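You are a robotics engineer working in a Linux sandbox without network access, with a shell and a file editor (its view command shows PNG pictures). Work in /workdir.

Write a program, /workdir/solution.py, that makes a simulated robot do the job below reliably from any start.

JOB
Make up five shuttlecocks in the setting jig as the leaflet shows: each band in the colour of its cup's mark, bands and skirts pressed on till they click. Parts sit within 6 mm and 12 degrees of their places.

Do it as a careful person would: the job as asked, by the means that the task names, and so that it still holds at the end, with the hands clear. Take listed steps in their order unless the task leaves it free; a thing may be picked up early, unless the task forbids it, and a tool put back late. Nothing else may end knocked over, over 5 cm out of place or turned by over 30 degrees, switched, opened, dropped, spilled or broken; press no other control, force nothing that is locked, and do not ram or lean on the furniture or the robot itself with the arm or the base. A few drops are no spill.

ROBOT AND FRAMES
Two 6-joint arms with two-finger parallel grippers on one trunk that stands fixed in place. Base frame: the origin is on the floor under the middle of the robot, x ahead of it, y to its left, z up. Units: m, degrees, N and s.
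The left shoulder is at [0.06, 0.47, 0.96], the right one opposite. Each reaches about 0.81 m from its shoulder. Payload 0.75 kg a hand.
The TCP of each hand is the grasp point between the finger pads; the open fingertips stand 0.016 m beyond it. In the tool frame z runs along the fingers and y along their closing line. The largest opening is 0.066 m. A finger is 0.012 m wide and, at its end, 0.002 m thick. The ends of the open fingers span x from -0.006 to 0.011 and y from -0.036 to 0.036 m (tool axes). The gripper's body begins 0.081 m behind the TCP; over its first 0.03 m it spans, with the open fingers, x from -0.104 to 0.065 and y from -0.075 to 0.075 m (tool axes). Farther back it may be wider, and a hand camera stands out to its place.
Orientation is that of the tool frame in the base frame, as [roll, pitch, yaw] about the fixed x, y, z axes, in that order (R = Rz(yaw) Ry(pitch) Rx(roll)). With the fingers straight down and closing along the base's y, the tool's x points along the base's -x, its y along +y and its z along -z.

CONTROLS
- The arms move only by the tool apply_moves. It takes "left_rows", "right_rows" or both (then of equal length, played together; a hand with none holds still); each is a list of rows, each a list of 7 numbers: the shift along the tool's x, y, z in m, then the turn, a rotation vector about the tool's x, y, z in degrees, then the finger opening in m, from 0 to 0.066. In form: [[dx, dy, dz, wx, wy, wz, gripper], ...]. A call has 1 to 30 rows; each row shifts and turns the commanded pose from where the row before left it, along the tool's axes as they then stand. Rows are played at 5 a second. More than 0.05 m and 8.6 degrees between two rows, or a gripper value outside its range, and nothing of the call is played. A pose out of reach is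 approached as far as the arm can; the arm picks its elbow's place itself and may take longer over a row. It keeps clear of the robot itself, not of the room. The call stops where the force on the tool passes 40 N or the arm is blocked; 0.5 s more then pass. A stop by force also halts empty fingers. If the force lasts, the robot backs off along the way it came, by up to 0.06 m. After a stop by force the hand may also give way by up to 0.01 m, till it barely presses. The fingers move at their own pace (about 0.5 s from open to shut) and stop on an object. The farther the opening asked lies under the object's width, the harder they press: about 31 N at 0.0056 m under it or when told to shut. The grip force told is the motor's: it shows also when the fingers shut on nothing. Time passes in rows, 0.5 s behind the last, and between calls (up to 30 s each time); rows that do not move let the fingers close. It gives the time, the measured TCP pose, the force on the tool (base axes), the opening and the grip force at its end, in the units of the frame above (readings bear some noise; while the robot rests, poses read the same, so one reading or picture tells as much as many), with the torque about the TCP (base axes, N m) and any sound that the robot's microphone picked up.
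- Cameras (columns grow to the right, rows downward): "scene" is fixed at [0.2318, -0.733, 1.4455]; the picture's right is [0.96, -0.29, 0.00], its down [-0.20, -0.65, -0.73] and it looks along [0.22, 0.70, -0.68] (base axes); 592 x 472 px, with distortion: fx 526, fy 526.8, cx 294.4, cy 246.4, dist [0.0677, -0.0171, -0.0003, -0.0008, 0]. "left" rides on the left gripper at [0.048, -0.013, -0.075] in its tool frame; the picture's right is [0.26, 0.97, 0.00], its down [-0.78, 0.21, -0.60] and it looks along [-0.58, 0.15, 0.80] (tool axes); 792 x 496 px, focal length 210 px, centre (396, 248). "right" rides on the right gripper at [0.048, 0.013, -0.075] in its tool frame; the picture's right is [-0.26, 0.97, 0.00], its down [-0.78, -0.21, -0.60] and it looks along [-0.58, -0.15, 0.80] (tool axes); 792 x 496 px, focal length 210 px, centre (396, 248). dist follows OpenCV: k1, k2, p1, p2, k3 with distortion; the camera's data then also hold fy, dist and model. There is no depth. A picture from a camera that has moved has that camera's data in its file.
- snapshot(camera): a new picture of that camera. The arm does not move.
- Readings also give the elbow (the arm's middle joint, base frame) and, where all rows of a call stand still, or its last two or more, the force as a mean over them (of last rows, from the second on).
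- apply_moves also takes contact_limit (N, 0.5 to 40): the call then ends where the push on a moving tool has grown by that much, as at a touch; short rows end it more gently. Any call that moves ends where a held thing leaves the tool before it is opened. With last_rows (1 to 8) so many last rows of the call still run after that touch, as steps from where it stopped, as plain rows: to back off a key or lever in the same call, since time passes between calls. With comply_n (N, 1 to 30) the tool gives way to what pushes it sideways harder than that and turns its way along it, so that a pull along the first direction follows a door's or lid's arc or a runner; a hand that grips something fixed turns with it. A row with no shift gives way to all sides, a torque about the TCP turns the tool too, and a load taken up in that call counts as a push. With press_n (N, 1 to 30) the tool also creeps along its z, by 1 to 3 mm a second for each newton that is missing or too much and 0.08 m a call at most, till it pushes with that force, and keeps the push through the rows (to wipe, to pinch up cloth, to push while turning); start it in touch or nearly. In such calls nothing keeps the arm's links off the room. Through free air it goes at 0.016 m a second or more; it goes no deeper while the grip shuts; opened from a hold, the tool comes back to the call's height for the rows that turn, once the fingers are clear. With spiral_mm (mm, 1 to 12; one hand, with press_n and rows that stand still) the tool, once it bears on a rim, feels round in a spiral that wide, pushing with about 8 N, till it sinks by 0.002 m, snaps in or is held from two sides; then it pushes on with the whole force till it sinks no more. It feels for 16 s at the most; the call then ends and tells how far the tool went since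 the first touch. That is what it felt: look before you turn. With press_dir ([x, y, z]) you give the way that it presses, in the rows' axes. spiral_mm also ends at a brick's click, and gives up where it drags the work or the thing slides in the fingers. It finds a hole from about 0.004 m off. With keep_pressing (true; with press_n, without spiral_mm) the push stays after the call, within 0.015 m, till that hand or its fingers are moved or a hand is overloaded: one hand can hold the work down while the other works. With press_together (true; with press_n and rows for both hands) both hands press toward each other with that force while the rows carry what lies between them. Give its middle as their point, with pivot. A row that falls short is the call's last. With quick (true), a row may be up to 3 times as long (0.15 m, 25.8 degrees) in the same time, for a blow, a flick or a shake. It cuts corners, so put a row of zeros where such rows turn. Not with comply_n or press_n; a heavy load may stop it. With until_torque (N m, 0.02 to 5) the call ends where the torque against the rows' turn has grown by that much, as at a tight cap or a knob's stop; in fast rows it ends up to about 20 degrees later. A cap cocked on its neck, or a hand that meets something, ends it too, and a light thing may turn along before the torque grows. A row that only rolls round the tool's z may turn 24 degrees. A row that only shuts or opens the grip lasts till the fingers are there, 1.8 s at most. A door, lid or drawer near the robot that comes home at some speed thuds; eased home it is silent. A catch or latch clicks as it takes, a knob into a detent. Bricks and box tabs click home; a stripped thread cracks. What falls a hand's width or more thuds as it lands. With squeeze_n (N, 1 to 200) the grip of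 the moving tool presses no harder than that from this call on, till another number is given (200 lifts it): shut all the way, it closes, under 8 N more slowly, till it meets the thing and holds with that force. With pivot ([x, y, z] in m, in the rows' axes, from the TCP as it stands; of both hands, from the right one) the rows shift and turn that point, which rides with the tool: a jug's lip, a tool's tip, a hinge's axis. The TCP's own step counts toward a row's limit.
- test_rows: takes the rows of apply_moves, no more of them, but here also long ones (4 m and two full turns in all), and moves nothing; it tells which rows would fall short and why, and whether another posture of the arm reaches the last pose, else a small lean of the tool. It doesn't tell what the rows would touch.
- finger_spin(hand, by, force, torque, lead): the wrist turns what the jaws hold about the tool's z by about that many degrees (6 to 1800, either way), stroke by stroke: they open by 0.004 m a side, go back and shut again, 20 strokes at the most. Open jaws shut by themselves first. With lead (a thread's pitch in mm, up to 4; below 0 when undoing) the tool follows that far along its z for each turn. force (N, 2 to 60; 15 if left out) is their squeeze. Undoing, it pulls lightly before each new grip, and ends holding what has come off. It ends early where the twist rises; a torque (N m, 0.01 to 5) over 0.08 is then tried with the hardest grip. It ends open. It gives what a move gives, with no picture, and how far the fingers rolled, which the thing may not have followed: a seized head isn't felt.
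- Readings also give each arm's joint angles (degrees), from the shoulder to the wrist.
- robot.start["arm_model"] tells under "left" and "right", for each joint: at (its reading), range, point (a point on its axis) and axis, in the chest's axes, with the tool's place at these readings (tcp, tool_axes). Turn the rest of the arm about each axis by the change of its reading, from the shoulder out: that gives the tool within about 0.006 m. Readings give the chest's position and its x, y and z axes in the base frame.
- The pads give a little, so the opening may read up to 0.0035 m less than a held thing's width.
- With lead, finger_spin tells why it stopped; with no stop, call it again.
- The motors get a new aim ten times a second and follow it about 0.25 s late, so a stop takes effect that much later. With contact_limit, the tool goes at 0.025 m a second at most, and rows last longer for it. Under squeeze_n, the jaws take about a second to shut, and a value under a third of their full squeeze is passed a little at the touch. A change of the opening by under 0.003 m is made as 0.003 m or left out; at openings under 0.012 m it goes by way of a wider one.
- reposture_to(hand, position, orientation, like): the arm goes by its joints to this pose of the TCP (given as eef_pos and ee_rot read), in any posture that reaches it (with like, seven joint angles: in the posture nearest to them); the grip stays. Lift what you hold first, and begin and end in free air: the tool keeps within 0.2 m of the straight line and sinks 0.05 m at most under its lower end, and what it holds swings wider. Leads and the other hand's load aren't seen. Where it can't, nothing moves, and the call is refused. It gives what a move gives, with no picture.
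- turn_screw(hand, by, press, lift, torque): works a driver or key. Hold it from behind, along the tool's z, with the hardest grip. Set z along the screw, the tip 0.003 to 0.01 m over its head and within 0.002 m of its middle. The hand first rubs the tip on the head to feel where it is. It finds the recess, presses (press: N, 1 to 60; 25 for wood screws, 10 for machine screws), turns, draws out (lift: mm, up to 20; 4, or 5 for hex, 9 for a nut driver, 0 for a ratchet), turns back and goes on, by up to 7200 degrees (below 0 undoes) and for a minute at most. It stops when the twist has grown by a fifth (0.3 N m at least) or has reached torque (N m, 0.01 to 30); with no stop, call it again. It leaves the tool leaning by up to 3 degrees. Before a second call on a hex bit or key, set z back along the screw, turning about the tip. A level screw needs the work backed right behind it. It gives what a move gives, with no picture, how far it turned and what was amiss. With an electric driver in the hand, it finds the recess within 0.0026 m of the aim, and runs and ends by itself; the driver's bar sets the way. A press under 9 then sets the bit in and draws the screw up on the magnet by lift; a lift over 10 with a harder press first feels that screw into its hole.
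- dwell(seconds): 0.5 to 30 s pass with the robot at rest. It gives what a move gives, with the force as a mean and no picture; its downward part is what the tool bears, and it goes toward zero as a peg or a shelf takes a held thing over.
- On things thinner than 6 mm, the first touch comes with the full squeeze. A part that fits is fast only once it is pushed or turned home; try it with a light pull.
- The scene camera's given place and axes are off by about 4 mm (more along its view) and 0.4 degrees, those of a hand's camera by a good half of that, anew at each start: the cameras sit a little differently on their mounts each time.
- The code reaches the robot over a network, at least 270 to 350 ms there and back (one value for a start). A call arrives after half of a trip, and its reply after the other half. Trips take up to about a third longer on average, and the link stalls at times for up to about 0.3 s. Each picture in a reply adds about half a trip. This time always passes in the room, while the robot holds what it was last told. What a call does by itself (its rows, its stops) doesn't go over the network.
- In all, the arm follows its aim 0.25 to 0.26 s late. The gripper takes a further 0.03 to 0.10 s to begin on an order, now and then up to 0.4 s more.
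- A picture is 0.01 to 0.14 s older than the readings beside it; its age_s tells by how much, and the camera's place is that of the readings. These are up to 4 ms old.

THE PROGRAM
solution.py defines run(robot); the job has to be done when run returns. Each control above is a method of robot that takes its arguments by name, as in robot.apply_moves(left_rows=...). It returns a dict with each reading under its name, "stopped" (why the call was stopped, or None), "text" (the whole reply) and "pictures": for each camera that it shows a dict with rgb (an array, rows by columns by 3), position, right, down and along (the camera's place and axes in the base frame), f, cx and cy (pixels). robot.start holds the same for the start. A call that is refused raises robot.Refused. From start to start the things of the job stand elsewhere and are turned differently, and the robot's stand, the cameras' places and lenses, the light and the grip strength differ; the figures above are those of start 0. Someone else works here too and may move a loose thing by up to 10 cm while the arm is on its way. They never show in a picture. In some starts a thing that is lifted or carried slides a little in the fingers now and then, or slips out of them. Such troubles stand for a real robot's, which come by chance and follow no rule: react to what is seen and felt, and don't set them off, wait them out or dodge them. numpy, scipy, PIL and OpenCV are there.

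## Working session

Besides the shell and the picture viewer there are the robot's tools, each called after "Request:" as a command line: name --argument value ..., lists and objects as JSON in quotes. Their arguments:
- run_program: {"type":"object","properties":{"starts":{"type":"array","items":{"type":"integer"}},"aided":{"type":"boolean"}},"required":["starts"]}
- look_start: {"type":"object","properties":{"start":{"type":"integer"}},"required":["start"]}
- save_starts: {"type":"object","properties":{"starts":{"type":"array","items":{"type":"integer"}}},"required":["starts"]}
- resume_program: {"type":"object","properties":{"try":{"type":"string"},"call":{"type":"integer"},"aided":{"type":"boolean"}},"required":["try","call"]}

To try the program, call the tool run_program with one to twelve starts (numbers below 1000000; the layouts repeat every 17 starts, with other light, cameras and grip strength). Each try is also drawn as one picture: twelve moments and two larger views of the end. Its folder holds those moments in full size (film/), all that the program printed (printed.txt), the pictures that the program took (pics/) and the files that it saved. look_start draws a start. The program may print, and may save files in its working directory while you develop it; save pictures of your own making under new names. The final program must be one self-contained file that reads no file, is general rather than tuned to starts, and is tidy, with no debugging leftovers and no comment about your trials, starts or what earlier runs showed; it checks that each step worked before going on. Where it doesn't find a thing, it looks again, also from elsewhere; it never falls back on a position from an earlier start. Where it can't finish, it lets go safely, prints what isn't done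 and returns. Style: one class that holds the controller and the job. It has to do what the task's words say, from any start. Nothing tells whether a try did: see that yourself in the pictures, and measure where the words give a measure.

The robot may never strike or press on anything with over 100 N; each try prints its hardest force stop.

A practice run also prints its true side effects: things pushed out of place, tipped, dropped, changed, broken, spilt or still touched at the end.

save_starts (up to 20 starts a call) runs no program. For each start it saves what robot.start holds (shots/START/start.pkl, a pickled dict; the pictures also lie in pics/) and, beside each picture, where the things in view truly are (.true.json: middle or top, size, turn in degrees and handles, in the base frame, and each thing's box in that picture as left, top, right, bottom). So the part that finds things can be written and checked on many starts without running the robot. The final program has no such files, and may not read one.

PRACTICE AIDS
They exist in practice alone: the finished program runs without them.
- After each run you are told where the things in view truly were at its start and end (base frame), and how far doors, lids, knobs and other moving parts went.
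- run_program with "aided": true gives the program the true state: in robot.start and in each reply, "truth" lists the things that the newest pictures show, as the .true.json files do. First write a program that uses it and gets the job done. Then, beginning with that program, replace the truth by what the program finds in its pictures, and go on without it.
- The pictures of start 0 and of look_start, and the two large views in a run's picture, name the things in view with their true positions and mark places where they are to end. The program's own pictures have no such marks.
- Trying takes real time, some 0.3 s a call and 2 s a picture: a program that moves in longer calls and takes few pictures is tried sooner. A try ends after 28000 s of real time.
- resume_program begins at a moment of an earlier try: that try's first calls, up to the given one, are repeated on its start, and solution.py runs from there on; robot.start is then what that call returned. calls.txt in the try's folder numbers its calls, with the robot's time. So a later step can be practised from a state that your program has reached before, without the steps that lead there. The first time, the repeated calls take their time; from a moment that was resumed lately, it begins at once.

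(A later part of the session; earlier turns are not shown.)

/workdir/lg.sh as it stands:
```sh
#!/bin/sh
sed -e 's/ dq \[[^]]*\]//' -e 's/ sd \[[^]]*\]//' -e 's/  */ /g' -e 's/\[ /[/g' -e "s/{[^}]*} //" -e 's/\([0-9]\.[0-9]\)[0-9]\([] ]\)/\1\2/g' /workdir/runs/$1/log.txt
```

```bash
cd /workdir && cat src/f_find.py src/g_route.py
```

```text
    # ------------------------------------------------------------ finding the station and the parts

    def find_station(self):
        """Slides a plan of the station over what all three cameras see of the table."""
        self.station = pose((0, 0, TABLE_HEIGHT))
        cell, layers = 4, np.array([layer(name) for name in ('table', 'tray', 'pale')])
        ground = np.moveaxis(np.mgrid[-100:1000:cell, -700:800:cell, 5:6], 0, -1)[:, :, 0]
        seen = 0
        for view, blur in [(self.scene(), 1)] + [(self.snapshot(arm), 4) for arm in self.arms]:
            seen = seen + cv2.GaussianBlur(share(view, pixels_of(view, ground)[:, :, None], layers).astype(np.float32), (0, 0), blur)
        corner, best = np.array([-200, -360]), -np.inf
        for yaw in np.arange(-20, 21) * DEG:
            plan = np.zeros((150, 220, 3), np.float32)
            for margin in (16, 0):
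                for centre, half, _, _, colour, _ in PLATES:
                    outline = centre + np.array([(1, 1), (1, -1), (-1, -1), (-1, 1)]) * np.add(half, margin)
                    value = (1, -1, -1) if margin else (-1, 1, 0) if colour == 'tray' else (-1, 0, 1)
                    fill_hull(plan, ((outline @ about_z(yaw)[:2, :2].T - corner) / cell)[:, ::-1], value)
            _, score, _, (column, row) = cv2.minMaxLoc(cv2.matchTemplate(seen, plan, cv2.TM_CCORR))
            if score > best:
                best, found = score, pose((*(ground[row, column, :2] - corner), TABLE_HEIGHT), about_z(yaw))
        self.station = found

    def find_bearings(self):
        """Finds the cameras on the hands, the station on the table, and the hands over the station."""
        for bearing, reach, height in ((48, 350, 210), (38, 380, 260), (58, 360, 290)):
            for arm in self.arms:
                self.reposture(arm, self.lookout(arm, bearing * DEG, reach, height, 25 * DEG))
                arm.errors, arm.doubt = 0 * arm.errors, ARM_DOUBT
            if all([self.calibrate_camera(arm) for arm in self.arms]):
                self.find_station()
                views = [self.look(arm) for arm in self.arms]
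                if all(view.placed for view in views):
                    return views
        raise RuntimeError('the jig and its trays were not found')

    def overview(self):
        """The scene camera's view with both arms out of the way, in a list that is empty if it shows too little."""
        for arm in self.arms:
            if not arm.parked:
                self.park(arm)
        view = self.scene()
        match = fit([(view, np.eye(4))], spread(4, 4, 7, [.5 * DEG] * 3), station_outline(view.pose))
        view.pose = view.pose @ inverse(nudge(match.step))
        light, table, tray = view.layers[[layer('thread'), layer('table'), layer('tray')]] / 255
        arms = cv2.morphologyEx(np.uint8((light < .35) & (table + tray < .3)), cv2.MORPH_OPEN, np.ones((27, 27), np.uint8))
        view.clear = view.clear & ~arms
        return [view] if match.hits >= 40 and match.quality > .2 else []

    def nearer_arm(self, spot):
        """The arm that is nearer to a spot on the table, and the way from its shoulder to that spot."""
        ways = [(arm, apply(self.station, (*spot, 0)) - SHOULDER[arm.name]) for arm in self.arms]
        return min(ways, key=lambda way: length(way[1]))

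    def cleared(self, tools):
        """Lifts poses of the open hand till it is well clear of all things."""
        return lifted(tools, np.maximum(25 - gap(widened(self.heights(), 20), apply(tools, hand_shape(OPEN))), 0))

    def look_from(self, arm, tool):
        self.use(arm)
        arm.opening = OPEN
        self.travel(arm, tool)
        return self.look(arm)

    def look_at(self, spot, height):
        """A view of a spot on the table from the nearer hand, which stands that high."""
        arm, (x, y, _) = self.nearer_arm(spot)
        tilt = np.clip((np.hypot(x, y) - 380) / 14, 0, 25) * DEG
        reach = np.clip(np.hypot(x, y) + 65 - (height + 60) * np.tan(tilt + 18 * DEG), 300, 570)
        command = self.lookout(arm, -np.sign(SHOULDER[arm.name][1]) * np.arctan2(y, x), reach, height, tilt)
        return self.look_from(arm, self.cleared(self.tool(arm, backward(command))))

    def study(self, spot):
        """Close views of a spot from three sides, as far as the nearer hand can get there."""
        arm, (x, y, _) = self.nearer_arm(spot)
        lean, spin, back = lattice((-15, 0, 15, 30, 45), np.arange(-120, 121, 20), (0, 60, 120)).T
        tools = (pose((*spot, 15), about_z(np.arctan2(y, x)) @ about_y(-lean * DEG) @ about_z(spin * DEG))
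                 @ pose(np.c_[-40 - back / 2, 0 * back, 90 + back], about_y(np.pi)))
        tools = self.cleared(lifted(tools, np.maximum(105 - tools[:, 2, 3], 0)))
        price = strain(self.joints_for(arm, tools)) + (lean / 25) ** 2 + back / 20
        chosen = {(price + ((spin - side) / 25) ** 2).argmin(): side for side in (-100, 0, 100)}
        return [self.look_from(arm, tools[number]) for number in chosen if np.isfinite(price[number])]

    def find_surroundings(self, views):
        """Adds the leaflet to the height map, and whatever covers the table to both sides of the station."""
        guesses = lattice(np.arange(170, 480, 10), np.arange(-260, 300, 14), np.arange(-36, 37, 4) * DEG)
        places = pose(guesses * (1, 1, 0), about_z(guesses[:, 2]))
        rim = walk(np.array([(74, -210, 128), LEAFLET[0], LEAFLET[1], (74, 210, 128)]), 30)
        inner, outer = rim * (1, .95, 1) + (5, 0, 9), rim * (1, 1.05, 1) - (10, 0, 0) * (rim[:, 2:] == 0)
        score = sum(((1 - share(view, pixels_of(view, apply(places, inner)), layer('table')))
                     * share(view, pixels_of(view, apply(places, inner)), layer('pale'))
                     * share(view, pixels_of(view, apply(places, outer)), layer('table'))).sum(1) for view in views)
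        self.leaflet = places[score.argmax()]
        x, y, _ = np.moveaxis(apply(inverse(self.leaflet), GROUND), -1, 0)
        tent = np.clip(1.74 * (x + 8), 0, 262) * (abs(y) < 222) * (x < 220)
        bare = np.max([share(view, pixels_of(view, GROUND), layer('table')) for view in views], 0) > .3
        beside = (widened(np.uint8(bare), 8) == 0) & (abs(GROUND[..., 1]) > HALF_WIDTH) & (GROUND[..., 0] > -60)
        self.ground = np.maximum(station_heights(), np.maximum(tent, beside * np.where(GROUND[..., 0] > 320, 262, 80))).astype(np.float32)

    def read_marks(self, views):
        spots = np.array([lattice((x - 33, x - 25, x + 25, x + 33), y + np.arange(-18, 19, 3), 7) for x, y in CUPS])
        votes = [sum(share(view, pixels_of(view, spots), layer(colour)).sum(1) for view in views) for colour in COLOURS]
        self.marks = [COLOURS[index] for index in np.argmax(votes, 0)]

    def lookalikes(self, colour):
        """The corners of the jig's marks that have a colour."""
        return [lattice(*zip(np.subtract(centre, half), np.add(centre, half)), top)
                for (centre, half, top, *_), mark in zip(MARKS, np.repeat(self.marks, 2)) if mark == colour]

    def facing(self, views, kind, colour, spot):
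        """The sharpest views of a part at a spot; what stands before it or looks like it is covered."""
        around = spot + lattice((-12, 0, 12), (-12, 0, 12), 0)
        worth = [visible(view, pixels_of(view, around)).sum() * view.focal[0] / length(view.pose[:3, 3] - spot) for view in views]
        views = [views[number] for number in np.argsort(worth)[::-1][:5] if worth[number]]
        parts = [part for part in self.parts if length(middle(part)[:2] - spot[:2]) > 8]
        for number, view in enumerate(views):
            eye = view.pose[:3, 3]
            hiding = [body(part)[::5] for part in parts
                      if (part.kind, part.colour) == (kind, colour) or length(middle(part) - eye) < length(spot - eye) - 12]
            views[number] = covered(view, hiding + self.lookalikes(colour))
            views[number].plain = covered(view, [JIG, apply(self.leaflet, LEAFLET)]).clear
        return views

    def refine(self, views, part, shift, degrees):
        """Corrects a loose part's pose, which is about this far off, by laying its outline onto the views."""
        doubt = wobble(KINDS[part.kind].bulk, part.pose[:3, :3].T, (shift, shift, shift / 2), [degrees] * 3)
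        sunk = part.kind == 'cone' and any(sits(part, in_jig('cone', cup)) for cup in range(len(CUPS)))
        outline = part_outline(part.kind, part.colour, 45 if sunk else -9)
        match = fit([(view, inverse(view.pose) @ part.pose) for view in views], doubt, outline)
        if match.quality > SURE:
            part.pose = settled(self.ground, self.seats(part.kind), part.kind, part.pose @ nudge(match.step))
        return match

    def recheck(self, views, part):
        """Corrects the pose of a part that is believed to be known."""
        return self.refine(self.facing(views, part.kind, part.colour, middle(part)), part, 2, 3)

    def examine(self, views, kind, colour, spot):
        """The part that suits the views best among those that stand or lie near a spot."""
        model, heights, guesses = KINDS[kind], self.heights(), []
        views = self.facing(views, kind, colour, np.r_[spot, heights[under(spot)] + model.height / 2])
        seats = [seat for seat in self.seats(kind) if length(seat[:2, 3] - spot) < 10]
        spots = spot + lattice(*[np.arange(-4, 5) * model.size / 8] * 2)
        for degrees in (0, *model.lying):
            for heading in range(0, 360, 30 if degrees % 180 else 360):
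                axes = about_z(heading * DEG) @ about_y(degrees * DEG)
                low, high = (resting(below, kind, spots, axes) for below in (self.ground, heights))
                places = np.r_[low, high[high[:, 2, 3] > low[:, 2, 3] + 1]]
                scores = likeness(views, part_outline(kind, colour), places, 7) + .7 * filling(views, kind, colour, places)
                guesses.append((scores.max() + .05 * (degrees % 180 == 0), places[scores.argmax()]))
        parts = []
        for place in seats + [place for _, place in sorted(guesses, key=lambda guess: -guess[0])[:3]]:
            part = SimpleNamespace(kind=kind, colour=colour, pose=place, cup=None)
            match = self.refine(views, part, *((2, 3) if len(parts) < len(seats) else (model.size / 8, 13)))
            filled = 0 if kind == 'band' else filling(views, kind, colour, part.pose[None])[0]
            seated = any(sits(part, seat) for seat in seats)
            part.sureness = match.quality + min(filled, .15) + (.05 if seated else -.05)
            part.merit = match.quality * match.hits * (1 + filled) ** 3 * (1.4 if seated else 1)
            parts.append(part)
        return max(parts, key=lambda part: part.merit)

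    def sites(self, views, kind, colour):
        """The spots at which a part's colour shows from all sides without a known thing being there."""
        points, votes, seen = GROUND + np.multiply.outer(self.ground + min(KINDS[kind].bulk, 25), UP), 0, .5
        known = [body(part)[::5] for part in self.parts if part.kind != 'cork' or kind != 'band']
        for view in views:
            view = covered(view, known + self.lookalikes(colour) + [JIG] * (kind in ('cork', 'skirt')))
            pixels, weight = pixels_of(view, points), view.focal[0] / length(points - view.pose[:3, 3])
            for name in KINDS[kind].fills:
                votes = votes + weight * share(view, pixels, layer(name or colour))
            seen = seen + weight * visible(view, pixels)
        within = (self.ground < 30) & (GROUND[..., 0] > -85) & ((abs(GROUND[..., 1]) < HALF_WIDTH) | (kind == 'cone'))
        votes = np.float32(votes / seen * within)
        votes = cv2.GaussianBlur(votes, (0, 0), max(KINDS[kind].size / 4, 9) / CELL)
        peaks = (votes == widened(votes, 12)) & (votes > .3 * votes.max())
        return list(GROUND[peaks][np.argsort(-votes[peaks])[:12], :2])

    def missing(self):
        """The kind and colour of each part that the job needs and that isn't known to be anywhere."""
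        needed = Counter(self.wanted(kind, cup) for kind, cup in STEPS)
        return needed - Counter((part.kind, part.colour) for part in self.parts)

    def wanted(self, kind, cup):
        return kind, self.marks[cup] if kind == 'band' else None

    def take_stock(self, views, former):
        """Finds these parts anew, and any missing: on seats and where they were, where their colour shows, and on the jig."""
        self.parts = self.others(*former)
        for stage in ('known', 'colour', 'colour', 'jig'):
            for kind, colour in reversed(self.missing()):
                if stage == 'known':
                    spots = [seat[:2, 3] for seat in self.seats(kind)]
                    spots += [middle(part)[:2] for part in former if (part.kind, part.colour) == (kind, colour)]
                elif stage == 'colour':
                    spots = self.sites(views, kind, colour)
                else:
                    spots = lattice(*(np.linspace(low + 8, high - 8, int((high - low) / KINDS[kind].size) + 1)
                                      for low, high in zip(JIG[0, :2], JIG[-1, :2])))
                found = [self.examine(views, kind, colour, spot) for spot in np.unique(np.round(spots), axis=0)
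                         if self.vacant(kind, spot)]
                for part in sorted(found, key=lambda part: -part.sureness):
                    if part.sureness > SURE and self.vacant(kind, middle(part)) and self.missing()[kind, colour]:
                        self.parts.append(part)

    def vacant(self, kind, spot):
        """Whether no part of a kind is known to be at a point, or over a spot on the table."""
        return all(length(middle(part)[:len(spot)] - spot) > .5 * KINDS[kind].size for part in self.parts if part.kind == kind)

    def inspect(self, views):
        """Whether the last part of each cup is still in place; a cork or cone that isn't counts as loose again."""
        tops = [part for part in self.parts if part.cup is not None and part.kind != 'band'
                and not any(other.cup == part.cup and other.pose[2, 3] > part.pose[2, 3] for other in self.parts)]
        for part in tops:
            seen = copy(part)
            match = self.recheck(views, seen)
            if part.kind == 'skirt' and match.shown > 200 and match.quality < FAINT / 2:
                raise RuntimeError(f'the shuttlecock of cup {part.cup + 1} has left it')
            if part.kind != 'skirt' and match.shown > 20 and (match.quality < FAINT or not sits(seen, part.pose)):
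                part.pose, part.cup = seen.pose, None
        return all(part.cup is not None for part in tops)

    def survey(self, views):
        """Looks over the whole table, then closely at each stray part and wherever a missing one may be."""
        first, views = self.leaflet is None, views + self.overview()
        if first:
            self.find_surroundings(views)
        views += [self.look_at(spot, height) for *spot, height in SURVEY]
        if first:
            self.find_surroundings(views)
            self.read_marks(views)
        self.inspect(views)
        self.take_stock(views, self.loose())
        strays = [part for part in self.strays() if part.kind != 'cone' or tilt_of(part.pose) > 0]
        spots = [middle(part)[:2] for part in strays] + [spot for wanted in self.missing() for spot in self.sites(views, *wanted)[:2]]
        spots += [np.mean(pair, 0) for pair in zip(CUPS, CUPS[1:]) if self.missing()]
        for spot in sorted(spots, key=lambda spot: spot[1]):
            views += self.study(spot)
        self.take_stock(views, strays)

    # ------------------------------------------------------------ choosing the part, the arm and the grasp

    def loose(self, kind=None):
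        return [part for part in self.parts if part.cup is None and kind in (None, part.kind)]

    def strays(self):
        """The loose parts that aren't on their trays' seats."""
        return [part for part in self.loose() if not any(sits(part, seat) for seat in seats_for(part.kind))]

    def others(self, *parts):
        return [other for other in self.parts if not any(other is part for part in parts)]

    def heights(self, *without):
        """The height map of the station and all parts but the given ones."""
        return heaped(self.ground, map(body, self.others(*without)))

    def seats(self, kind):
        """The places made for a kind of part: on its tray, and in the cups that are ready for it."""
        return seats_for(kind) + [in_jig(kind, cup) for cup in range(len(CUPS)) if self.next_for(cup) == kind]

    def prices(self, grasps, place, maps, reserve=0.):
        """What it costs each arm to hold a part at a pose with each grasp, and the tool's best pose for that."""
        tools = place @ SPINS @ inverse([grasp.held for grasp in grasps])[:, None]
        price = np.array([strain(self.joints_for(arm, tools) + (0, reserve, 0, 0, 0, 0))
                          + .1 * strain(self.joints_for(arm, lifted(tools, 70)) + (0, 0, 12 * DEG, 0, 0, 0))
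                          for arm in self.arms])
        slant = abs(tools[..., 2, 1])
        price += np.where((slant < .75) & (tools[..., 2, 2] < -.3), (slant / .2) ** 2, np.inf)
        for failure in self.failures:
            price += 3 * (abs((tools - failure) * (1, 1, 1, .01)).max((-2, -1)) < .2)
        for number, grasp in enumerate(grasps):
            possible = np.isfinite(price[:, number]).any(0)
            points = apply(tools[number, possible], grasp.hand)
            below, wary = under(points), np.clip((6 - grasp.hand[:, 2]) / 30, 0, 1)
            for (margin, penalty), heights in zip(MARGINS, maps):
                tight = (points[..., 2] - margin * wary - heights[below]).min(1) < -1.5
                price[:, number, possible] += np.where(tight, penalty, 0)
            price[:, number] += grasp.price
        return price.min(2), tools[np.arange(len(grasps)), price.argmin(2)]

    def free_places(self, kind, lying):
        """Where a part may be put down for a while: upright, and on request also on its side."""
        spots = np.r_[lattice(57, np.arange(-400, 260, 25)), lattice((140, 220), (-240, -310, -380))]
        spots = spots[widened(self.heights(), 28)[under(spots)] == 0]
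        places = {'cork': seats_for(kind), 'skirt': self.seats(kind)}.get(kind, list(pose(np.c_[spots, 0 * spots[:, 0]])))
        for heading in np.arange(0, 360, 45) * DEG if lying else []:
            axes = about_z(heading) @ about_y(KINDS[kind].lying[0] * DEG)
            places += [place for place in resting(0 * self.ground, kind, spots[::3], axes)
                       if gap(self.ground, apply(place, KINDS[kind].shape)) > -1]
        others = [body(part) for part in self.others(*(arm.load for arm in self.arms))
                  if part.cup is None or self.next_for(part.cup) != kind]
        others = widened(heaped(0 * self.ground - 9, others), 6)
        return [place for place in places if gap(others, apply(place, KINDS[kind].shape)) > 0]

    def route(self, parts, cup=None, over=False):
        """The first leg of the cheapest way to bring one of the parts into a cup or, with no cup, out of the way.

        The way may lead over free places, at which the part changes hands or is taken with another grasp.
        A band that is to be turned over is stood on its edge, leaning so that it falls onto its other side.
        """
        kind, grasps, legs = parts[0].kind, GRASPS[parts[0].kind], []
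        below = [part for part in self.parts if cup is not None and part.cup == cup]
        maps = with_margins(heaped(self.heights(*parts[:len(parts) == 1]), FULL_JIG if cup is None else []))
        for effort, enough in enumerate((RELAY_PRICE, 5 * RELAY_PRICE, np.inf)):
            places = self.free_places(kind, lying=over if kind == 'band' else effort > 1) if effort else []
            relays = [self.prices(grasps, place, maps) for place in places]
            for part in parts:
                pick = self.prices(grasps, part.pose, with_margins(self.heights(part)))
                puts = [self.prices(grasps, in_jig(kind, cup or 0), with_margins(self.heights(part, *below)),
                                    RESERVE * (kind == 'band'))] + relays
                price = np.array([put[0] for put in puts])
                price[0] += [0 if grasp.fits and cup is not None else np.inf for grasp in grasps]
                ends = [cup is None and apart(place, part.pose) > 80 and abs(place[0, 3] - CUPS[0][0]) > 5
                        and (place[2, 2] < 0 or not over) for place in places]
                ahead = np.array([0] + [600 / apart(place, in_jig(kind, 2)) if end else np.inf for place, end in zip(places, ends)])
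                for _ in range(4):
                    holding = (price + ahead[:, None, None]).min(0)
                    ahead = np.minimum(ahead, (price + holding).min((1, 2)) + RELAY_PRICE)
                total = pick[0] + price + ahead[:, None, None] - part.pose[1, 3] / 400
                stop, side, hold = np.unravel_index(total.argmin(), total.shape)
                legs.append(SimpleNamespace(part=part, arm=self.arms[side], grasp=grasps[hold], price=total.min(),
                                            tool=pick[1][side, hold], cup=None if stop else cup,
                                            place=puts[stop][1][side, hold] @ grasps[hold].held))
            best = min(legs, key=lambda leg: leg.price)
            if best.price < enough:
                return best
        return None

    def open_route(self, parts, cup=None, over=False):
        """The first leg of a route or, if there is none, of moving aside a loose part that bars it."""
        leg = self.route(parts, cup, over)
        spots = np.array([middle(part)[:2] for part in parts] + ([] if cup is None else [CUPS[cup]]))
        for other in sorted(self.loose(), key=lambda other: length(spots - middle(other)[:2]).min())[:len(parts) + 3]:
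            aside = not leg and self.route([other])
            if aside:
                other.pose, before = aside.place, other.pose
                leg = self.route(parts, cup, over) and aside
                other.pose = before
        return leg

    def next_for(self, cup):
        """The kind of part that a cup needs next, if any."""
        return [*KINDS, None][sum(part.cup == cup for part in self.parts)]

    def next_leg(self, parts, cup):
        """What to move next to get one of the parts into a cup: first of all whatever is or will be in the way."""
        kind, full = parts[0].kind, with_margins(heaped(self.ground, FULL_JIG))
        room = apply(in_jig(kind, cup), KINDS[kind].shape)
        for part in self.strays():
            intrudes = gap(widened(heaped(0 * self.ground, [body(part)]), 4), room) < 0
            shut_in = (kind == 'skirt' and not any(sits(part, seat) for seat in self.seats(part.kind))
                       and self.prices(GRASPS[part.kind], part.pose, full)[0].min() > 5)
            leg = (intrudes or shut_in) and self.open_route([part], cup if any(part is one for one in parts) else None)
            if leg:
                return leg
        return self.open_route(parts, cup)
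```

```bash
cd /workdir && cat dev/x_base.py dev/x6.py dev/x8.py dev/x10.py; cat od2.sh at.sh sum.sh; ls runs | tail -30
```

```text
import pickle, time, traceback, resource
from PIL import Image
np.set_printoptions(suppress=True, linewidth=250, precision=1)
class Spy:
    def __init__(s, robot):
        s.r = robot; s.start = robot.start; s.Refused = robot.Refused; s.n = 0; s.truth = robot.start.get('truth'); s.pic = None
    def __getattr__(s, k):
        f = getattr(s.r, k)
        def g(**kw):
            s.n += 1
            r = f(**kw)
            if r.get('truth'): s.truth = r['truth']
            if k == 'snapshot':
                s.pic = {a: b for a, b in r['pictures'][kw['camera']].items() if a != 'rgb'}
                Image.fromarray(np.uint8(r['pictures'][kw['camera']]['rgb'])).save('p%04d.jpg' % s.n, quality=96, subsampling=0)
            return r
        return g
LAST = [None]; FITS = []; _fit = fit
def fit(*a):
    LAST[0] = _fit(*a); FITS.append(LAST[0]); return LAST[0]
def brief(T): return '%s/%.0f' % (T[:3, 3], tilt_of(T) / DEG)
class X(ShuttleJob):
    def __init__(s, robot):
        s.log = []; s.txt = open('log.txt', 'w'); s.tag = ''; s.t0 = time.time()
        super().__init__(Spy(robot))
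    def say(s, *a):
        print('[%d]' % s.robot.n, *a, file=s.txt, flush=True)
    def note(s, reply):
        s.reply = reply
        ex = [l[:200] for l in reply['text'].split('\n') if l and not l.startswith(('left_', 'right_', 'clock', 'chest', 'left joints allow', 'right joints allow', 'stops so far'))]
        if s.robot.n and (ex or reply['stopped']): s.say('TEXT', reply['stopped'] and 'STOP', ex)
        return super().note(reply)
    def force(s, arm): return np.array(s.reply[arm.name + '_wrist_force']) @ about_z(arm.joints[0])
    def follow(s, arm, legs, pace):
        r = super().follow(arm, legs, pace); Z = about_z(arm.joints[0])
        s.say('go', arm.name[0], 'at', s.tool(arm)[:3, 3], 'err', between(s.tool(arm, legs[-1][-1]), s.tool(arm))[:3] @ Z, 'top %.0f' % s.tool(arm, np.concatenate(legs))[:, 2, 3].max(), 'w %.1f' % arm.width)
        return r
    def grip(s, arm, opening, **kw):
        r = super().grip(arm, opening, **kw)
        s.say('grip', arm.name[0], '%.0f' % opening, 'w %.1f' % arm.width, s.reply[arm.name + '_grasp_force'], 'at', s.tool(arm)[:3, 3])
        return r
    def scene(s):
        v = super().scene(); s.log.append(dict(kind='scene', n=s.robot.n, pic=s.robot.pic, pose=v.pose, truth=s.robot.truth, tag=s.tag)); return v
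    def look(s, arm):
        T0 = s.tool(arm)
        v = super().look(arm); m = LAST[0]; e = between(T0, s.tool(arm)); Z = about_z(arm.joints[0]); v.n = s.robot.n
        s.say('look', arm.name[0], s.tag, 'innov', e[:3] @ Z, e[3:] @ Z / DEG, m.hits, '%.2f' % m.quality)
        s.log.append(dict(kind='look', hand=arm.name, tag=s.tag, n=s.robot.n, pic=s.robot.pic, q=arm.joints, pose=v.pose, camera=arm.camera, T0=T0, hits=m.hits, quality=m.quality, width=arm.width, truth=s.robot.truth, station=s.station, errors=arm.errors, table=v.table,
                          held=arm.held if arm.load else None, load=arm.load and dict(vars(arm.load)), parts=[dict(vars(p)) for p in s.parts], leaflet=s.leaflet))
        return v
    def push_step(s, arm, goal, push=0.):
        s.most = max(getattr(s, 'most', 0), push); r = super().push_step(arm, goal, push); Z = about_z(arm.joints[0])
        s.say('push', '%.0f' % push, 'z %.1f' % s.tool(arm)[2, 3], 'err', between(goal, s.tool(arm))[:3] @ Z, 'F', s.force(arm).round(), 'w %.1f' % arm.width)
        return r
    def true_of(s, part):
        if not hasattr(s, 'org'): s.org = np.r_[np.round((s.station[:2, 3] - (35, 0)) / 50) * 50 + (35, 0), 740]
        c = apply(part.pose, KINDS[part.kind].height / 2 * UP)
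        T = [(np.array(t['centre']) * 1000 - s.org - c, t.get('tilt', 0)) for t in s.robot.truth or [] if part.kind in t['name'] and 'centre' in t]
        if not T: return ''
        d, t = min(T, key=lambda x: length(x[0])); return 'true %s/%d' % (d, t) if length(d) < 40 else ''
    def survey(s, views):
        s.tag = 'survey'; s.say('SURVEY'); s.quiet = True
        super().survey(views); s.quiet = False
        s.say('STOCK', 'missing', list(s.missing().elements()), [(p.kind, brief(p.pose), s.true_of(p)) for p in s.loose() if not any(np.allclose(p.pose, q) for q in seats_for(p.kind))])
    def refine(s, views, part, *a):
        b = part.pose; m = super().refine(views, part, *a)
        if not s.quiet and m.shown: s.say('refine', part.kind, brief(b), 'step', m.step[:3], m.step[3:5] / DEG, 'q %.2f/%d' % (m.quality, m.shown), s.true_of(part))
        return m
    def pick(s, arm, part, grasp, tool):
        s.tag = part.kind + ' pick'; s.say('PICK', arm.name, part.kind, part.colour or '', brief(part.pose), 'grasp %.0f' % (180 - tilt_of(grasp.held) / DEG), 'q', (s.joints_for(arm, tool) / DEG).round())
        r = super().pick(arm, part, grasp, tool)
        if not r: s.say('PICK FAILED')
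        return r
    def check_load(s, arm):
        h = arm.held; del FITS[:]; r = super().check_load(arm); m = FITS[-1] if FITS[-1].hits > 1.3 * FITS[-2].hits else FITS[-2]
        before = s.true_of(SimpleNamespace(kind=arm.load.kind, pose=s.tool(arm) @ h))
        s.say('LOAD', apply(nudge(m.step), arm.grasp.height * UP) - arm.grasp.height * UP, m.step[3:5] / DEG, 'q %.2f' % m.quality, 'w %.1f' % arm.width, before, '' if arm.held is h else 'SLID ' + s.true_of(SimpleNamespace(kind=arm.load.kind, pose=s.tool(arm) @ arm.held)))
        return r
    def inspect(s, views):
        q = s.quiet; s.quiet = False; r = super().inspect(views); s.quiet = q
        if not r: s.say('NOTE inspection failed')
        return r
    def press_home(s, part, cup):
        s.tag = 'press'; r = super().press_home(part, cup); arm = [a for a in s.arms if not a.parked]
        if arm: s.robot.snapshot(camera=arm[0].name); s.say('HOME', arm[0].name[0].upper() + '%.0f' % (180 - tilt_of(s.tool(arm[0])) / DEG), 'ok' if r else 'FAILED', s.true_of(SimpleNamespace(kind=part.kind, pose=in_jig(part.kind, cup))))
        return r
    def press(s, arm, goal, *a):
        s.most = 0; n = s.robot.n; r = super().press(arm, goal, *a); s.say('PRESS' if arm.load else 'PRESS TIPS', s.robot.n - n, 'calls', 'above %.1f' % r, 'push', s.most, 'click', s.clicked, 'w %.1f' % arm.width); return r
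    def put(s, arm, place, cup=None):
        part = arm.load; s.tag = part.kind + ' put'; s.say('PUT', cup, brief(place), 'q', (s.joints_for(arm, place @ inverse(arm.held)) / DEG).round())
        r = super().put(arm, place, cup); s.say('PUT', 'ok' if r else 'FAILED', s.true_of(SimpleNamespace(kind=part.kind, pose=place)) if part.kind != 'band' else ''); return r
    def main(s):
        try: s.go()
        except Exception as e: print(repr(e)); s.say(traceback.format_exc())
        pickle.dump(s.log, open('log.pkl', 'wb')); print('calls', s.robot.n, 'clock', s.reply['clock'], 'cpu %.0f real %.0f' % (time.process_time(), time.time() - s.t0), 'MB', resource.getrusage(0).ru_maxrss // 1000)
class X1(X):
    def go(s):
        try: s.work()
        finally: s.finish()
def run(robot): X1(robot).main()
class Dropper(Spy):
    armed = None; late = False
    def __getattr__(s, k):
        g = Spy.__getattr__(s, k)
        if k != 'apply_moves' or s.armed is None: return g
        def h(**kw):
            (key, rows), = kw.items(); w, s.armed = s.armed, None
            at = int(s.rng.integers(max(min(6, len(rows) - 1), (len(rows) - 10) * s.late), max(len(rows) - 3, min(7, len(rows)))))
            r = g(**{key: rows[:at] + [row[:6] + [min(.066, w / 1000 + .012)] for row in rows[at:at + 3]]})
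            r = g(**{key: [[0] * 7] * 2})
            return {**r, 'stopped': 'drop', 'text': r['text'] + '\nDROPPED in row %d of %d' % (at, len(rows))}
        return h
class X1(X):
    def __init__(s, robot):
        super().__init__(robot); s.robot = Dropper(robot); s.robot.rng = np.random.default_rng(int(abs(robot.start['left_eef_pos'][0]) * 1e4)); s.fresh = True; s.dropped = []
    def put(s, arm, place, cup=None):
        if s.robot.rng.random() < RATE[arm.load.kind] and not any(p is arm.load for p in s.dropped) and s.fresh: s.robot.armed = arm.width; s.fresh = False
        return super().put(arm, place, cup)
    def advance(s, *step):
        if step != getattr(s, 'step', None): s.fresh = True
        s.step = step; return super().advance(*step)
    def go(s):
        try: s.work()
        finally: s.finish()
RATE = dict(cork=.4, band=.3, skirt=.35, cone=.3)
def run(robot): X1(robot).main()
class X1(X):
    def go(s):
        try:
            s.survey(s.find_bearings())
            band = [p for p in s.loose('band') if p.colour == 'red']
            s.carry_out(s.open_route(band, over=True))
            s.find_bearings = lambda: []
            s.unfinished = lambda: [st for st in X.unfinished(s) if st in (('cork', 2), ('band', 2), ('skirt', 2))]
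            s.work()
        finally: s.finish()
def run(robot): X1(robot).main()
#!/bin/sh
# short form of odd.sh
/workdir/odd.sh "$@" | sed -E 's/ L\[[^]]*\] \[[^]]*\]//g; s/missing \[\] //g; s/true //g; s/ in row [0-9]+ of [0-9]+\]//g; s/stopped in row [0-9]+ \([a-z]+ hand\): //g; s/the force on the tool passed its limit at ([0-9]+ N)[^>]*/\1/g; s/ w[0-9.]+ (T[^ ]* [^ ]* [^ ]* )?SLID( T[^]]*\]\/[0-9]+)?/ SLID/g; s/, \)/)/g' | cut -c1-${W:-420}
#!/bin/sh
/workdir/lg.sh $1 | awk -v a=$2 -v b=$3 '{n=substr($1,2)+0; if(n>=a&&n<=b)print}' | cut -c1-${4:-150}
#!/bin/sh
# one line per leg; plain legs are short unless V=1
python - "$@" <<'P'
import sys,re,os
def show(cur):
    plain = cur.count(' L[')==1+('skirt' in cur) and not re.search(r'FAIL|<|STOCK|EXC',cur)
    m=re.search(r'ok T\[(.*?)\]/(\d+)',cur)
    if m and (max(abs(float(x)) for x in m.group(1).split())>2.1 or int(m.group(2))>3): plain=False
    if plain and not os.environ.get('V'): cur=re.sub(r' L\[.*? (P-?\d|ok)',r' \1',cur).replace('0. ','0 ')
    print(cur)
for run in sys.argv[1:]:
    print('==',run);cur=''
    for l in open(f'/workdir/runs/{run}/log.txt'):
        l=re.sub(r'\s+',' ',l).replace('[ ','[').replace(' ]',']').strip();m=re.match(r'\[(\d+)\] (.*)',l)
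        if not m: continue
        n,t=m.groups()
        if t.startswith('PICK ') and 'FAILED' not in t:
            if cur: show(cur)
            cur=n+' '+re.sub(r'\.\d*','',t[5:].split(' q ')[0]).replace('left','L').replace('right','R').replace('grasp ','g').replace(']/0',']')
        elif t.startswith('PUT') and '[' in t and ' q ' in t: cur+=' >'+(t.split()[1] if 'None' not in t else re.sub(r'\.\d*','',t[9:].split('/')[0]))
        elif t.startswith('LOAD'): cur+=' L'+re.sub(r'(\d\.\d)\d',r'\1',t[5:]).replace('true ','T').replace('q ','q').replace('w ','w')
        elif t.startswith('PRESS'): x=t.replace('TIPS ','').split();cur+=' %s%s/%s%s'%('TIPS' if 'TIPS' in t else 'P',x[4],x[6],'!' if x[8]=='True' else '')
        elif t.startswith('TEXT'): cur+='' if t=="TEXT None ['heard: snap']" else ' <%s %s>'%(n,t[5:150].replace("'",'').replace('STOP [','').replace('; the commanded pose is now the measured one',''))
        elif t.startswith(('PUT','PICK','HOME')): cur+=' '+t[4:].replace('true ','T')
        elif t.startswith('NOTE'): cur+=' <'+t[5:]+'>'
        elif t.startswith('STOCK'): cur+=' STOCK@'+n+t[5:t.index(']')+1]+' '+' '.join(re.sub(r"\.\d*|'",'',x) for x in re.findall(r"\('\w+', '\[.*?\)",t) if 'cone' not in x or ']/0' not in x)
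        elif t.startswith('Traceback'): cur+=' EXC'
    show(cur)
P
022_start69
022_start70
022_start71
022_start72
022_start74
022_start75
022_start79
022_start81
022_start84
023_start68
023_start71
023_start72
023_start74
023_start75
023_start77
024_start102
024_start103
024_start105
024_start108
024_start109
024_start111
024_start115
024_start118
025_start18
026_start18
027_start18
028_start119
028_start120
028_start122
028_start125
```

```bash
cd /workdir && ./sum.sh 028_start122 | cut -c1-330; echo; ./at.sh 028_start122 125 160 170
```

```text
== 028_start122
 STOCK@36 missing [] 
36 R band red [0 -266 16] g63 >[55 -398 13] L[0.5 -0. -0.7] [-0.5 2.7] q0.8 w26.3 T[-0.5 0.6 1.1]/106 P5.7/3 FAILED STOCK@100 missing [] (band, [68 -408 0]/0, true [-0 0 0]/180)
100 L cork [0 24 6] g21 >2 P-0.8/3 ok T[0 0 0.3]/0
129 R band red [68 -408 0] g15  FAILED STOCK@167 missing [] (band, [15 -426 0]/0, )
167 R band red [15 -426 0] g15 >[57 -50 0] P0.1/3 ok
191 L band red [57 -49 0] g21 >2 L[-0.2 -0.1 -1.4] [-0.1 -2.1] q0.6 w25.9 T[0.2 0.6 -0.2]/180 P-3.1/27 ok <250 stopped in row 5 (left hand): the force on the tool passed its limit at 42 N (the readings are from after the stop); the commanded pose is> TIPS-0.7/30  L22 FAILED T[0. 0. 0.1]/179 STOCK@289 missing [] (band, [130 20 25
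349 L band red [130 20 25] g63  FAILED STOCK@422 missing [] (band, [129 19 22]/0, true [1 1 2]/178) <442 stopped in row 3 (left hand): the force on the tool passed its limit at 40 N (the readings are from after the stop); the commanded pose is> TIPS0.0/30  L22 FAILED T[0. 0. 0.1]/178 STOCK@482 missing [] (band, [130 20 25]/0, tr
544 L band red [130 20 25] g63  FAILED STOCK@581 missing [] (band, [130 20 25]/0, true [0 1 0]/178) <600 stopped in row 7 (left hand): the force on the tool passed its limit at 40 N (the readings are from after the stop); the commanded pose is> TIPS0.6/30  L29 FAILED T[0. 0. 0.1]/179 STOCK@638 missing [] (band, [130 20 25]/0, tr
702 L band red [130 20 25] g63 >[59 -75 13] L[1.6 0.1 -1.4] [1.1 1.9] q0.6 w26.3 T[1. 0.1 1.5]/75 P0.0/3 FAILED STOCK@763 missing [] (band, [46 -73 0]/0, true [0 0 0]/0)
763 L band red [46 -73 0] g27 >2 P-0.7/18! ok
796 R cone [228 -101 0] g48 >[220 -380 0] L[-0.3 0.1 0.5] [-0.1 -0.3] q0.6 w16.3 T[0.6 -1.7 1.9]/0 P-1.2/3 ok T[3. -1. 0.2]/0
834 L skirt [200 392 7] g21 >2 L[0.7 -0.1 0.1] [0.4 1.1] q0.4 w62.9 SLID P4.0/3 L[-0.1 -0. 0.9] [0.6 0.6] q0.5 w62.5 SLID L[0.1 -0. -0.2] [0.1 0.3] q0.5 w62.5 P-1.2/3 L[-0.2 0. 1.5] [0.2 -0.5] q0.5 w61.8 SLID ok TIPS2.8/9!  L21 ok

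[125] push 3 z 42.5 err [0.4 -0.1 1.2] F [8. -0. 10.] w 22.6
[126] push 0 z 42.6 err [-0.1 -0.1 0.2] F [-16. -1. 4.] w 22.6
[126] PRESS 14 calls above -0.8 push 3 click False w 22.6
[127] grip l 35 w 34.4 0.0 at [130.9 19.4 43.4]
[128] go l at [130.1 19.3 62. ] err [-0.5 -0.7 -1.4] top 63 w 34.4
[129] look l cork put innov [-0.1 -0.1 -0.2] [0. -0. -0.] 285 0.85
[129] refine cork [130. 20. 8.4]/0 step [-1.3 -0. 0.3] [0.5 0.6] q 0.85/184 true [0. 0. 0.3]/0
[129] PUT ok true [0. 0. 0.3]/0
[129] PICK right band red [68.3 -408.5 0. ]/0 grasp 15 q [7. 49. 86. 23. 45. -102.]
[130] go l at [-52.1 352.5 229.2] err [0.3 1.1 1.2] top 228 w 34.4
[132] go r at [69.3 -408.6 104.8] err [1. -0.6 -0.7] top 225 w 38.1
[133] look r band pick innov [-0.2 -0.3 0.1] [-0.1 -0. -0. ] 46 0.41
[133] refine band [68.3 -408.5 0. ]/0 step [-0.2 -1. -0.1] [0.9 0.2] q 0.58/52 true [-0.1 1.6 0.1]/180
[133] refine cone [-57.4 -327.3 0. ]/0 step [-0.9 0.5 0.3] [1.5 -1. ] q 0.27/21 true [-0.6 0.3 0.2]/0
[133] refine cone [14.9 -373.4 0. ]/0 step [-0.1 -0.6 0.2] [0.4 -0. ] q 0.62/47 true [0.2 1.1 0.2]/0
[134] go r at [68.5 -409. 29.1] err [0.5 0.1 0.9] top 105 w 38.1
[135] look r band pick innov [0. 0. 0.] [0. 0. 0.] 39 0.45
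[135] refine band [68.1 -409.6 0. ]/0 step [0. 0. 0.] [0. 0.] q 0.00/72 true [-0.1 1.6 0.1]/180
[135] PICK FAILED
[136] go r at [68.4 -409.1 48.1] err [-0.1 -0. -1. ] top 49 w 38.1
[136] SURVEY
[137] go r at [-50.6 -454.7 226.3] err [-0.1 0.1 -0.7] top 227 w 38.1
[140] go l at [-3.6 387.4 199.3] err [-1.1 -0.3 0.1] top 227 w 65.9
[141] look l survey innov [-0. -0.5 -0.1] [-0.1 -0. 0. ] 188 0.79
[142] go l at [87.9 384.5 197. ] err [-0.6 0.6 -0.5] top 199 w 65.9
[143] look l survey innov [-0.1 0. 0. ] [0. 0. -0.] 205 0.72
[144] go l at [39.9 232.8 237.1] err [-0.7 0. -0.1] top 237 w 65.9
[145] look l survey innov [-0.1 0.2 0.1] [0. 0. -0.] 316 0.75
[146] go l at [-7. 203.1 128.7] err [-0.3 -0.3 -0.1] top 237 w 65.9
[147] look l survey innov [0. 0.2 -0.2] [0. 0. 0.] 215 0.69
[148] go l at [-17.2 110.3 127.7] err [0. 0.4 -0.3] top 129 w 65.9
[149] look l survey innov [-0.1 -0.1 -0.2] [-0. 0.1 0.1] 280 0.68
[150] go l at [-52.6 352.2 229.1] err [0. 0.8 1.2] top 228 w 65.9
[152] go r at [-23.4 -137.7 117.5] err [-1. 0.2 0.2] top 225 w 65.9
[153] look r survey innov [-0.1 0.1 0. ] [0. -0. 0.] 213 0.67
[154] go r at [-7.9 -240.4 117.7] err [1. -0.3 -0.1] top 118 w 65.9
[155] look r survey innov [0.1 -0.1 0.1] [-0. -0. 0.] 131 0.66
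[156] go r at [20.9 -197.4 236.5] err [0.7 0.7 1. ] top 235 w 65.9
[157] look r survey innov [-0.1 0.1 -0.1] [0. 0. -0.] 186 0.76
[158] go r at [83.7 -375. 234.3] err [-2.6 0.4 -1. ] top 236 w 65.9
[159] look r survey innov [0.1 0. 0. ] [-0. -0. -0.] 197 0.74
[160] go r at [-7.2 -390.3 199. ] err [-0. 0. 1.1] top 234 w 65.9
```

```bash
cd /workdir && cat dev/lib.py
```

```text
import pickle,glob,time,sys,json,os
_src=''.join(open(f).read() for f in sorted(glob.glob('/workdir/src/[a-y]_*.py')));open('/tmp/all.py','w').write(_src);exec(compile(_src,'/tmp/all.py','exec'))
sys.path.insert(0,'/workdir/dev'); from mont import mont
from PIL import Image
np.set_printoptions(suppress=True,linewidth=250,precision=2)
def looks(run): return [dict(l,run=run) for l in pickle.load(open(f'/workdir/runs/{run}/log.pkl','rb')) if l.get('kind') in ('look','scene')]
import functools
@functools.lru_cache(None)
def picmap(run):
    ns=[int(x.split()[0]) for x in open(f'/workdir/runs/{run}/calls.txt') if 'snapshot' in x]
    fs=sorted((f for f in glob.glob(f'/workdir/runs/{run}/pics/*.png') if not os.path.basename(f).startswith('000')),key=lambda f:int(os.path.basename(f).split('_')[0]))
    return dict(zip(ns,fs))
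def raw(l):
    f=glob.glob(f"/workdir/runs/{l['run']}/p{l['n']:04d}.*") or [picmap(l['run'])[l['n']]]
    return np.array(Image.open(f[0]).convert('RGB'))
def getview(l):
    rgb=raw(l)
    v=develop(dict(l.get('pic') or dict(f=209.6,cx=396,cy=248),rgb=rgb),l.get('table')); v.pose=l['pose']; v.raw=rgb; v.n=l['n']
    if l['kind']=='scene':
        m=fit([(v,np.eye(4))],spread([4,4,7],[.5*DEG]*3),station_outline(v.pose)); v.pose=v.pose@inverse(nudge(m.step)); v.raw=v.rgb.astype(np.uint8); return v
    T=v.pose@inverse(l['camera'])
    return covered(v,[apply(T,h) for h in hand_hulls(l['width'])])
def side_view(v,xy,zr=(-5,35),hw=22,res=.1):
    "resample on the vertical plane through xy facing the camera"
    e=v.pose[:3,3];d=unit(np.r_[xy-e[:2],0]);t=np.cross(d,UP)
    Z,U=np.mgrid[zr[1]:zr[0]:-res,-hw:hw:res]
    P=np.r_[xy,0]+U[...,None]*t+Z[...,None]*UP
    uv=project(v,apply(inverse(v.pose),P)).astype(np.float32)
    return cv2.remap(v.raw,uv,None,cv2.INTER_CUBIC)
def gaze(v,p,half=25,size=380,gamma=.7):
    "virtual camera looking at p; returns image and projector"
    e=v.pose[:3,3];z=unit(p-e);x=unit(np.cross(z,UP));y=np.cross(z,x);k=size/2/half*length(p-e)
    B,A=np.mgrid[:size,:size]-(size-1)/2
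    P=e+100*(z+A[...,None]/k*x+B[...,None]/k*y)
    im=cv2.remap(v.raw,project(v,apply(inverse(v.pose),P)).astype(np.float32),None,cv2.INTER_CUBIC)
    im=(255*(im/255)**gamma).astype(np.uint8)
    def pr(Q):
        Q=Q-e; return np.stack([Q@x/(Q@z),Q@y/(Q@z)],-1)*k+(size-1)/2
    return im,pr
def ring(r,z,n=48): a=np.arange(n)*2*np.pi/n; return np.c_[r*np.cos(a),r*np.sin(a),np.full(n,z)]
def dots(im,uv,c=(255,0,0),r=1):
    for u in uv: cv2.circle(im,tuple(int(round(x*8)) for x in np.clip(u,-5000,5000)),int(r*8),c,-1,cv2.LINE_AA,3)

def overlay(v,T,kind,colour=None,size=260,text=''):
    im,pr=gaze(v,apply(T,(0,0,KINDS[kind].height/2)),22 if kind in('cork','band') else 50,size)
    e=part_outline(kind,colour)(v,inverse(v.pose)@T)
    if len(e.pixels)>4:
        off,found=find_edges(v,e,2);P=apply(T,e.points);good=found&(abs(off)<1.5*e.sigma)
        dots(im,pr(P[good]),(255,255,0),.8);dots(im,pr(P[~good]),(255,0,255),.8)
    cv2.putText(im,text,(3,13),0,.42,(255,255,0)); return im
ORG={0:(385,0),11:(385,0),3:(435,50),7:(435,50),13:(435,50),16:(435,50),6:(335,-100)}
def origin(n): return np.array([*ORG.get(n%17,(335,-50)),740.])
def scene(n):
    p=pickle.load(open(f'/workdir/shots/{n}/start.pkl','rb'))['pictures']['scene'];v=develop(p)
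    v.pose=pose(np.array(p['position'])*1000-origin(n),np.array([p[a] for a in('right','down','along')]).T);v.raw=v.rgb.astype(np.uint8);return v

def fake_job():
    j=ShuttleJob.__new__(ShuttleJob); j.ground=station_heights(); j.parts=[]; j.marks=[]; j.leaflet=None; return j
def truth_parts(truth,n):
    return [(t['name'],np.array(t['centre'])*1000-origin(n),t.get('tilt',0)) for t in truth or [] if any(k in t['name'] for k in KINDS) and 'centre' in t and 'tray' not in t['name']]
def start_of(run): return int(run.split('start')[1])

def centre(p): return apply(p.pose,KINDS[p.kind].height/2*UP)
def surveyed(run):
    L=looks(run); return L[[l['kind'] for l in L].index('look'):]

def job_at(run,n):
    "the job as it stood at the first look from call n on"
    L=looks(run);l=next(l for l in L if l['n']>=n and l['kind']=='look');j=fake_job();j.failures=[];j.station=l['station'];j.marks=['green','blue','red','blue','green']
    j.arms=[SimpleNamespace(name=k,errors=[x for x in L if x.get('hand')==k and x['n']<=l['n']][-1]['errors']) for k in SHOULDER]
    j.find_surroundings([getview(x) for x in surveyed(run) if x['n']<=34]);j.parts=[SimpleNamespace(**p) for p in l['parts']];return j
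def brief(T): return '%s/%.0f'%(T[:3,3].round(1),tilt_of(T)/DEG)

def job_log(run,n):
    "the job as it stood at the first look from call n on, without pictures"
    L=looks(run);l=next(l for l in L if l['n']>=n and l['kind']=='look');j=fake_job();j.failures=[];j.station=l['station'];j.marks=['green','blue','red','blue','green']
    j.arms=[SimpleNamespace(name=k,load=None,errors=[x for x in L if x.get('hand')==k and x['n']<=l['n']][-1]['errors']) for k in SHOULDER]
    x,y,_=np.moveaxis(apply(inverse(l['leaflet']),GROUND),-1,0);j.leaflet=l['leaflet']
    j.ground=np.maximum(station_heights(),np.clip(1.74*(x+8),0,262)*(abs(y)<222)*(x<220)).astype(np.float32)
    j.parts=[SimpleNamespace(**p) for p in l['parts']];return j
```

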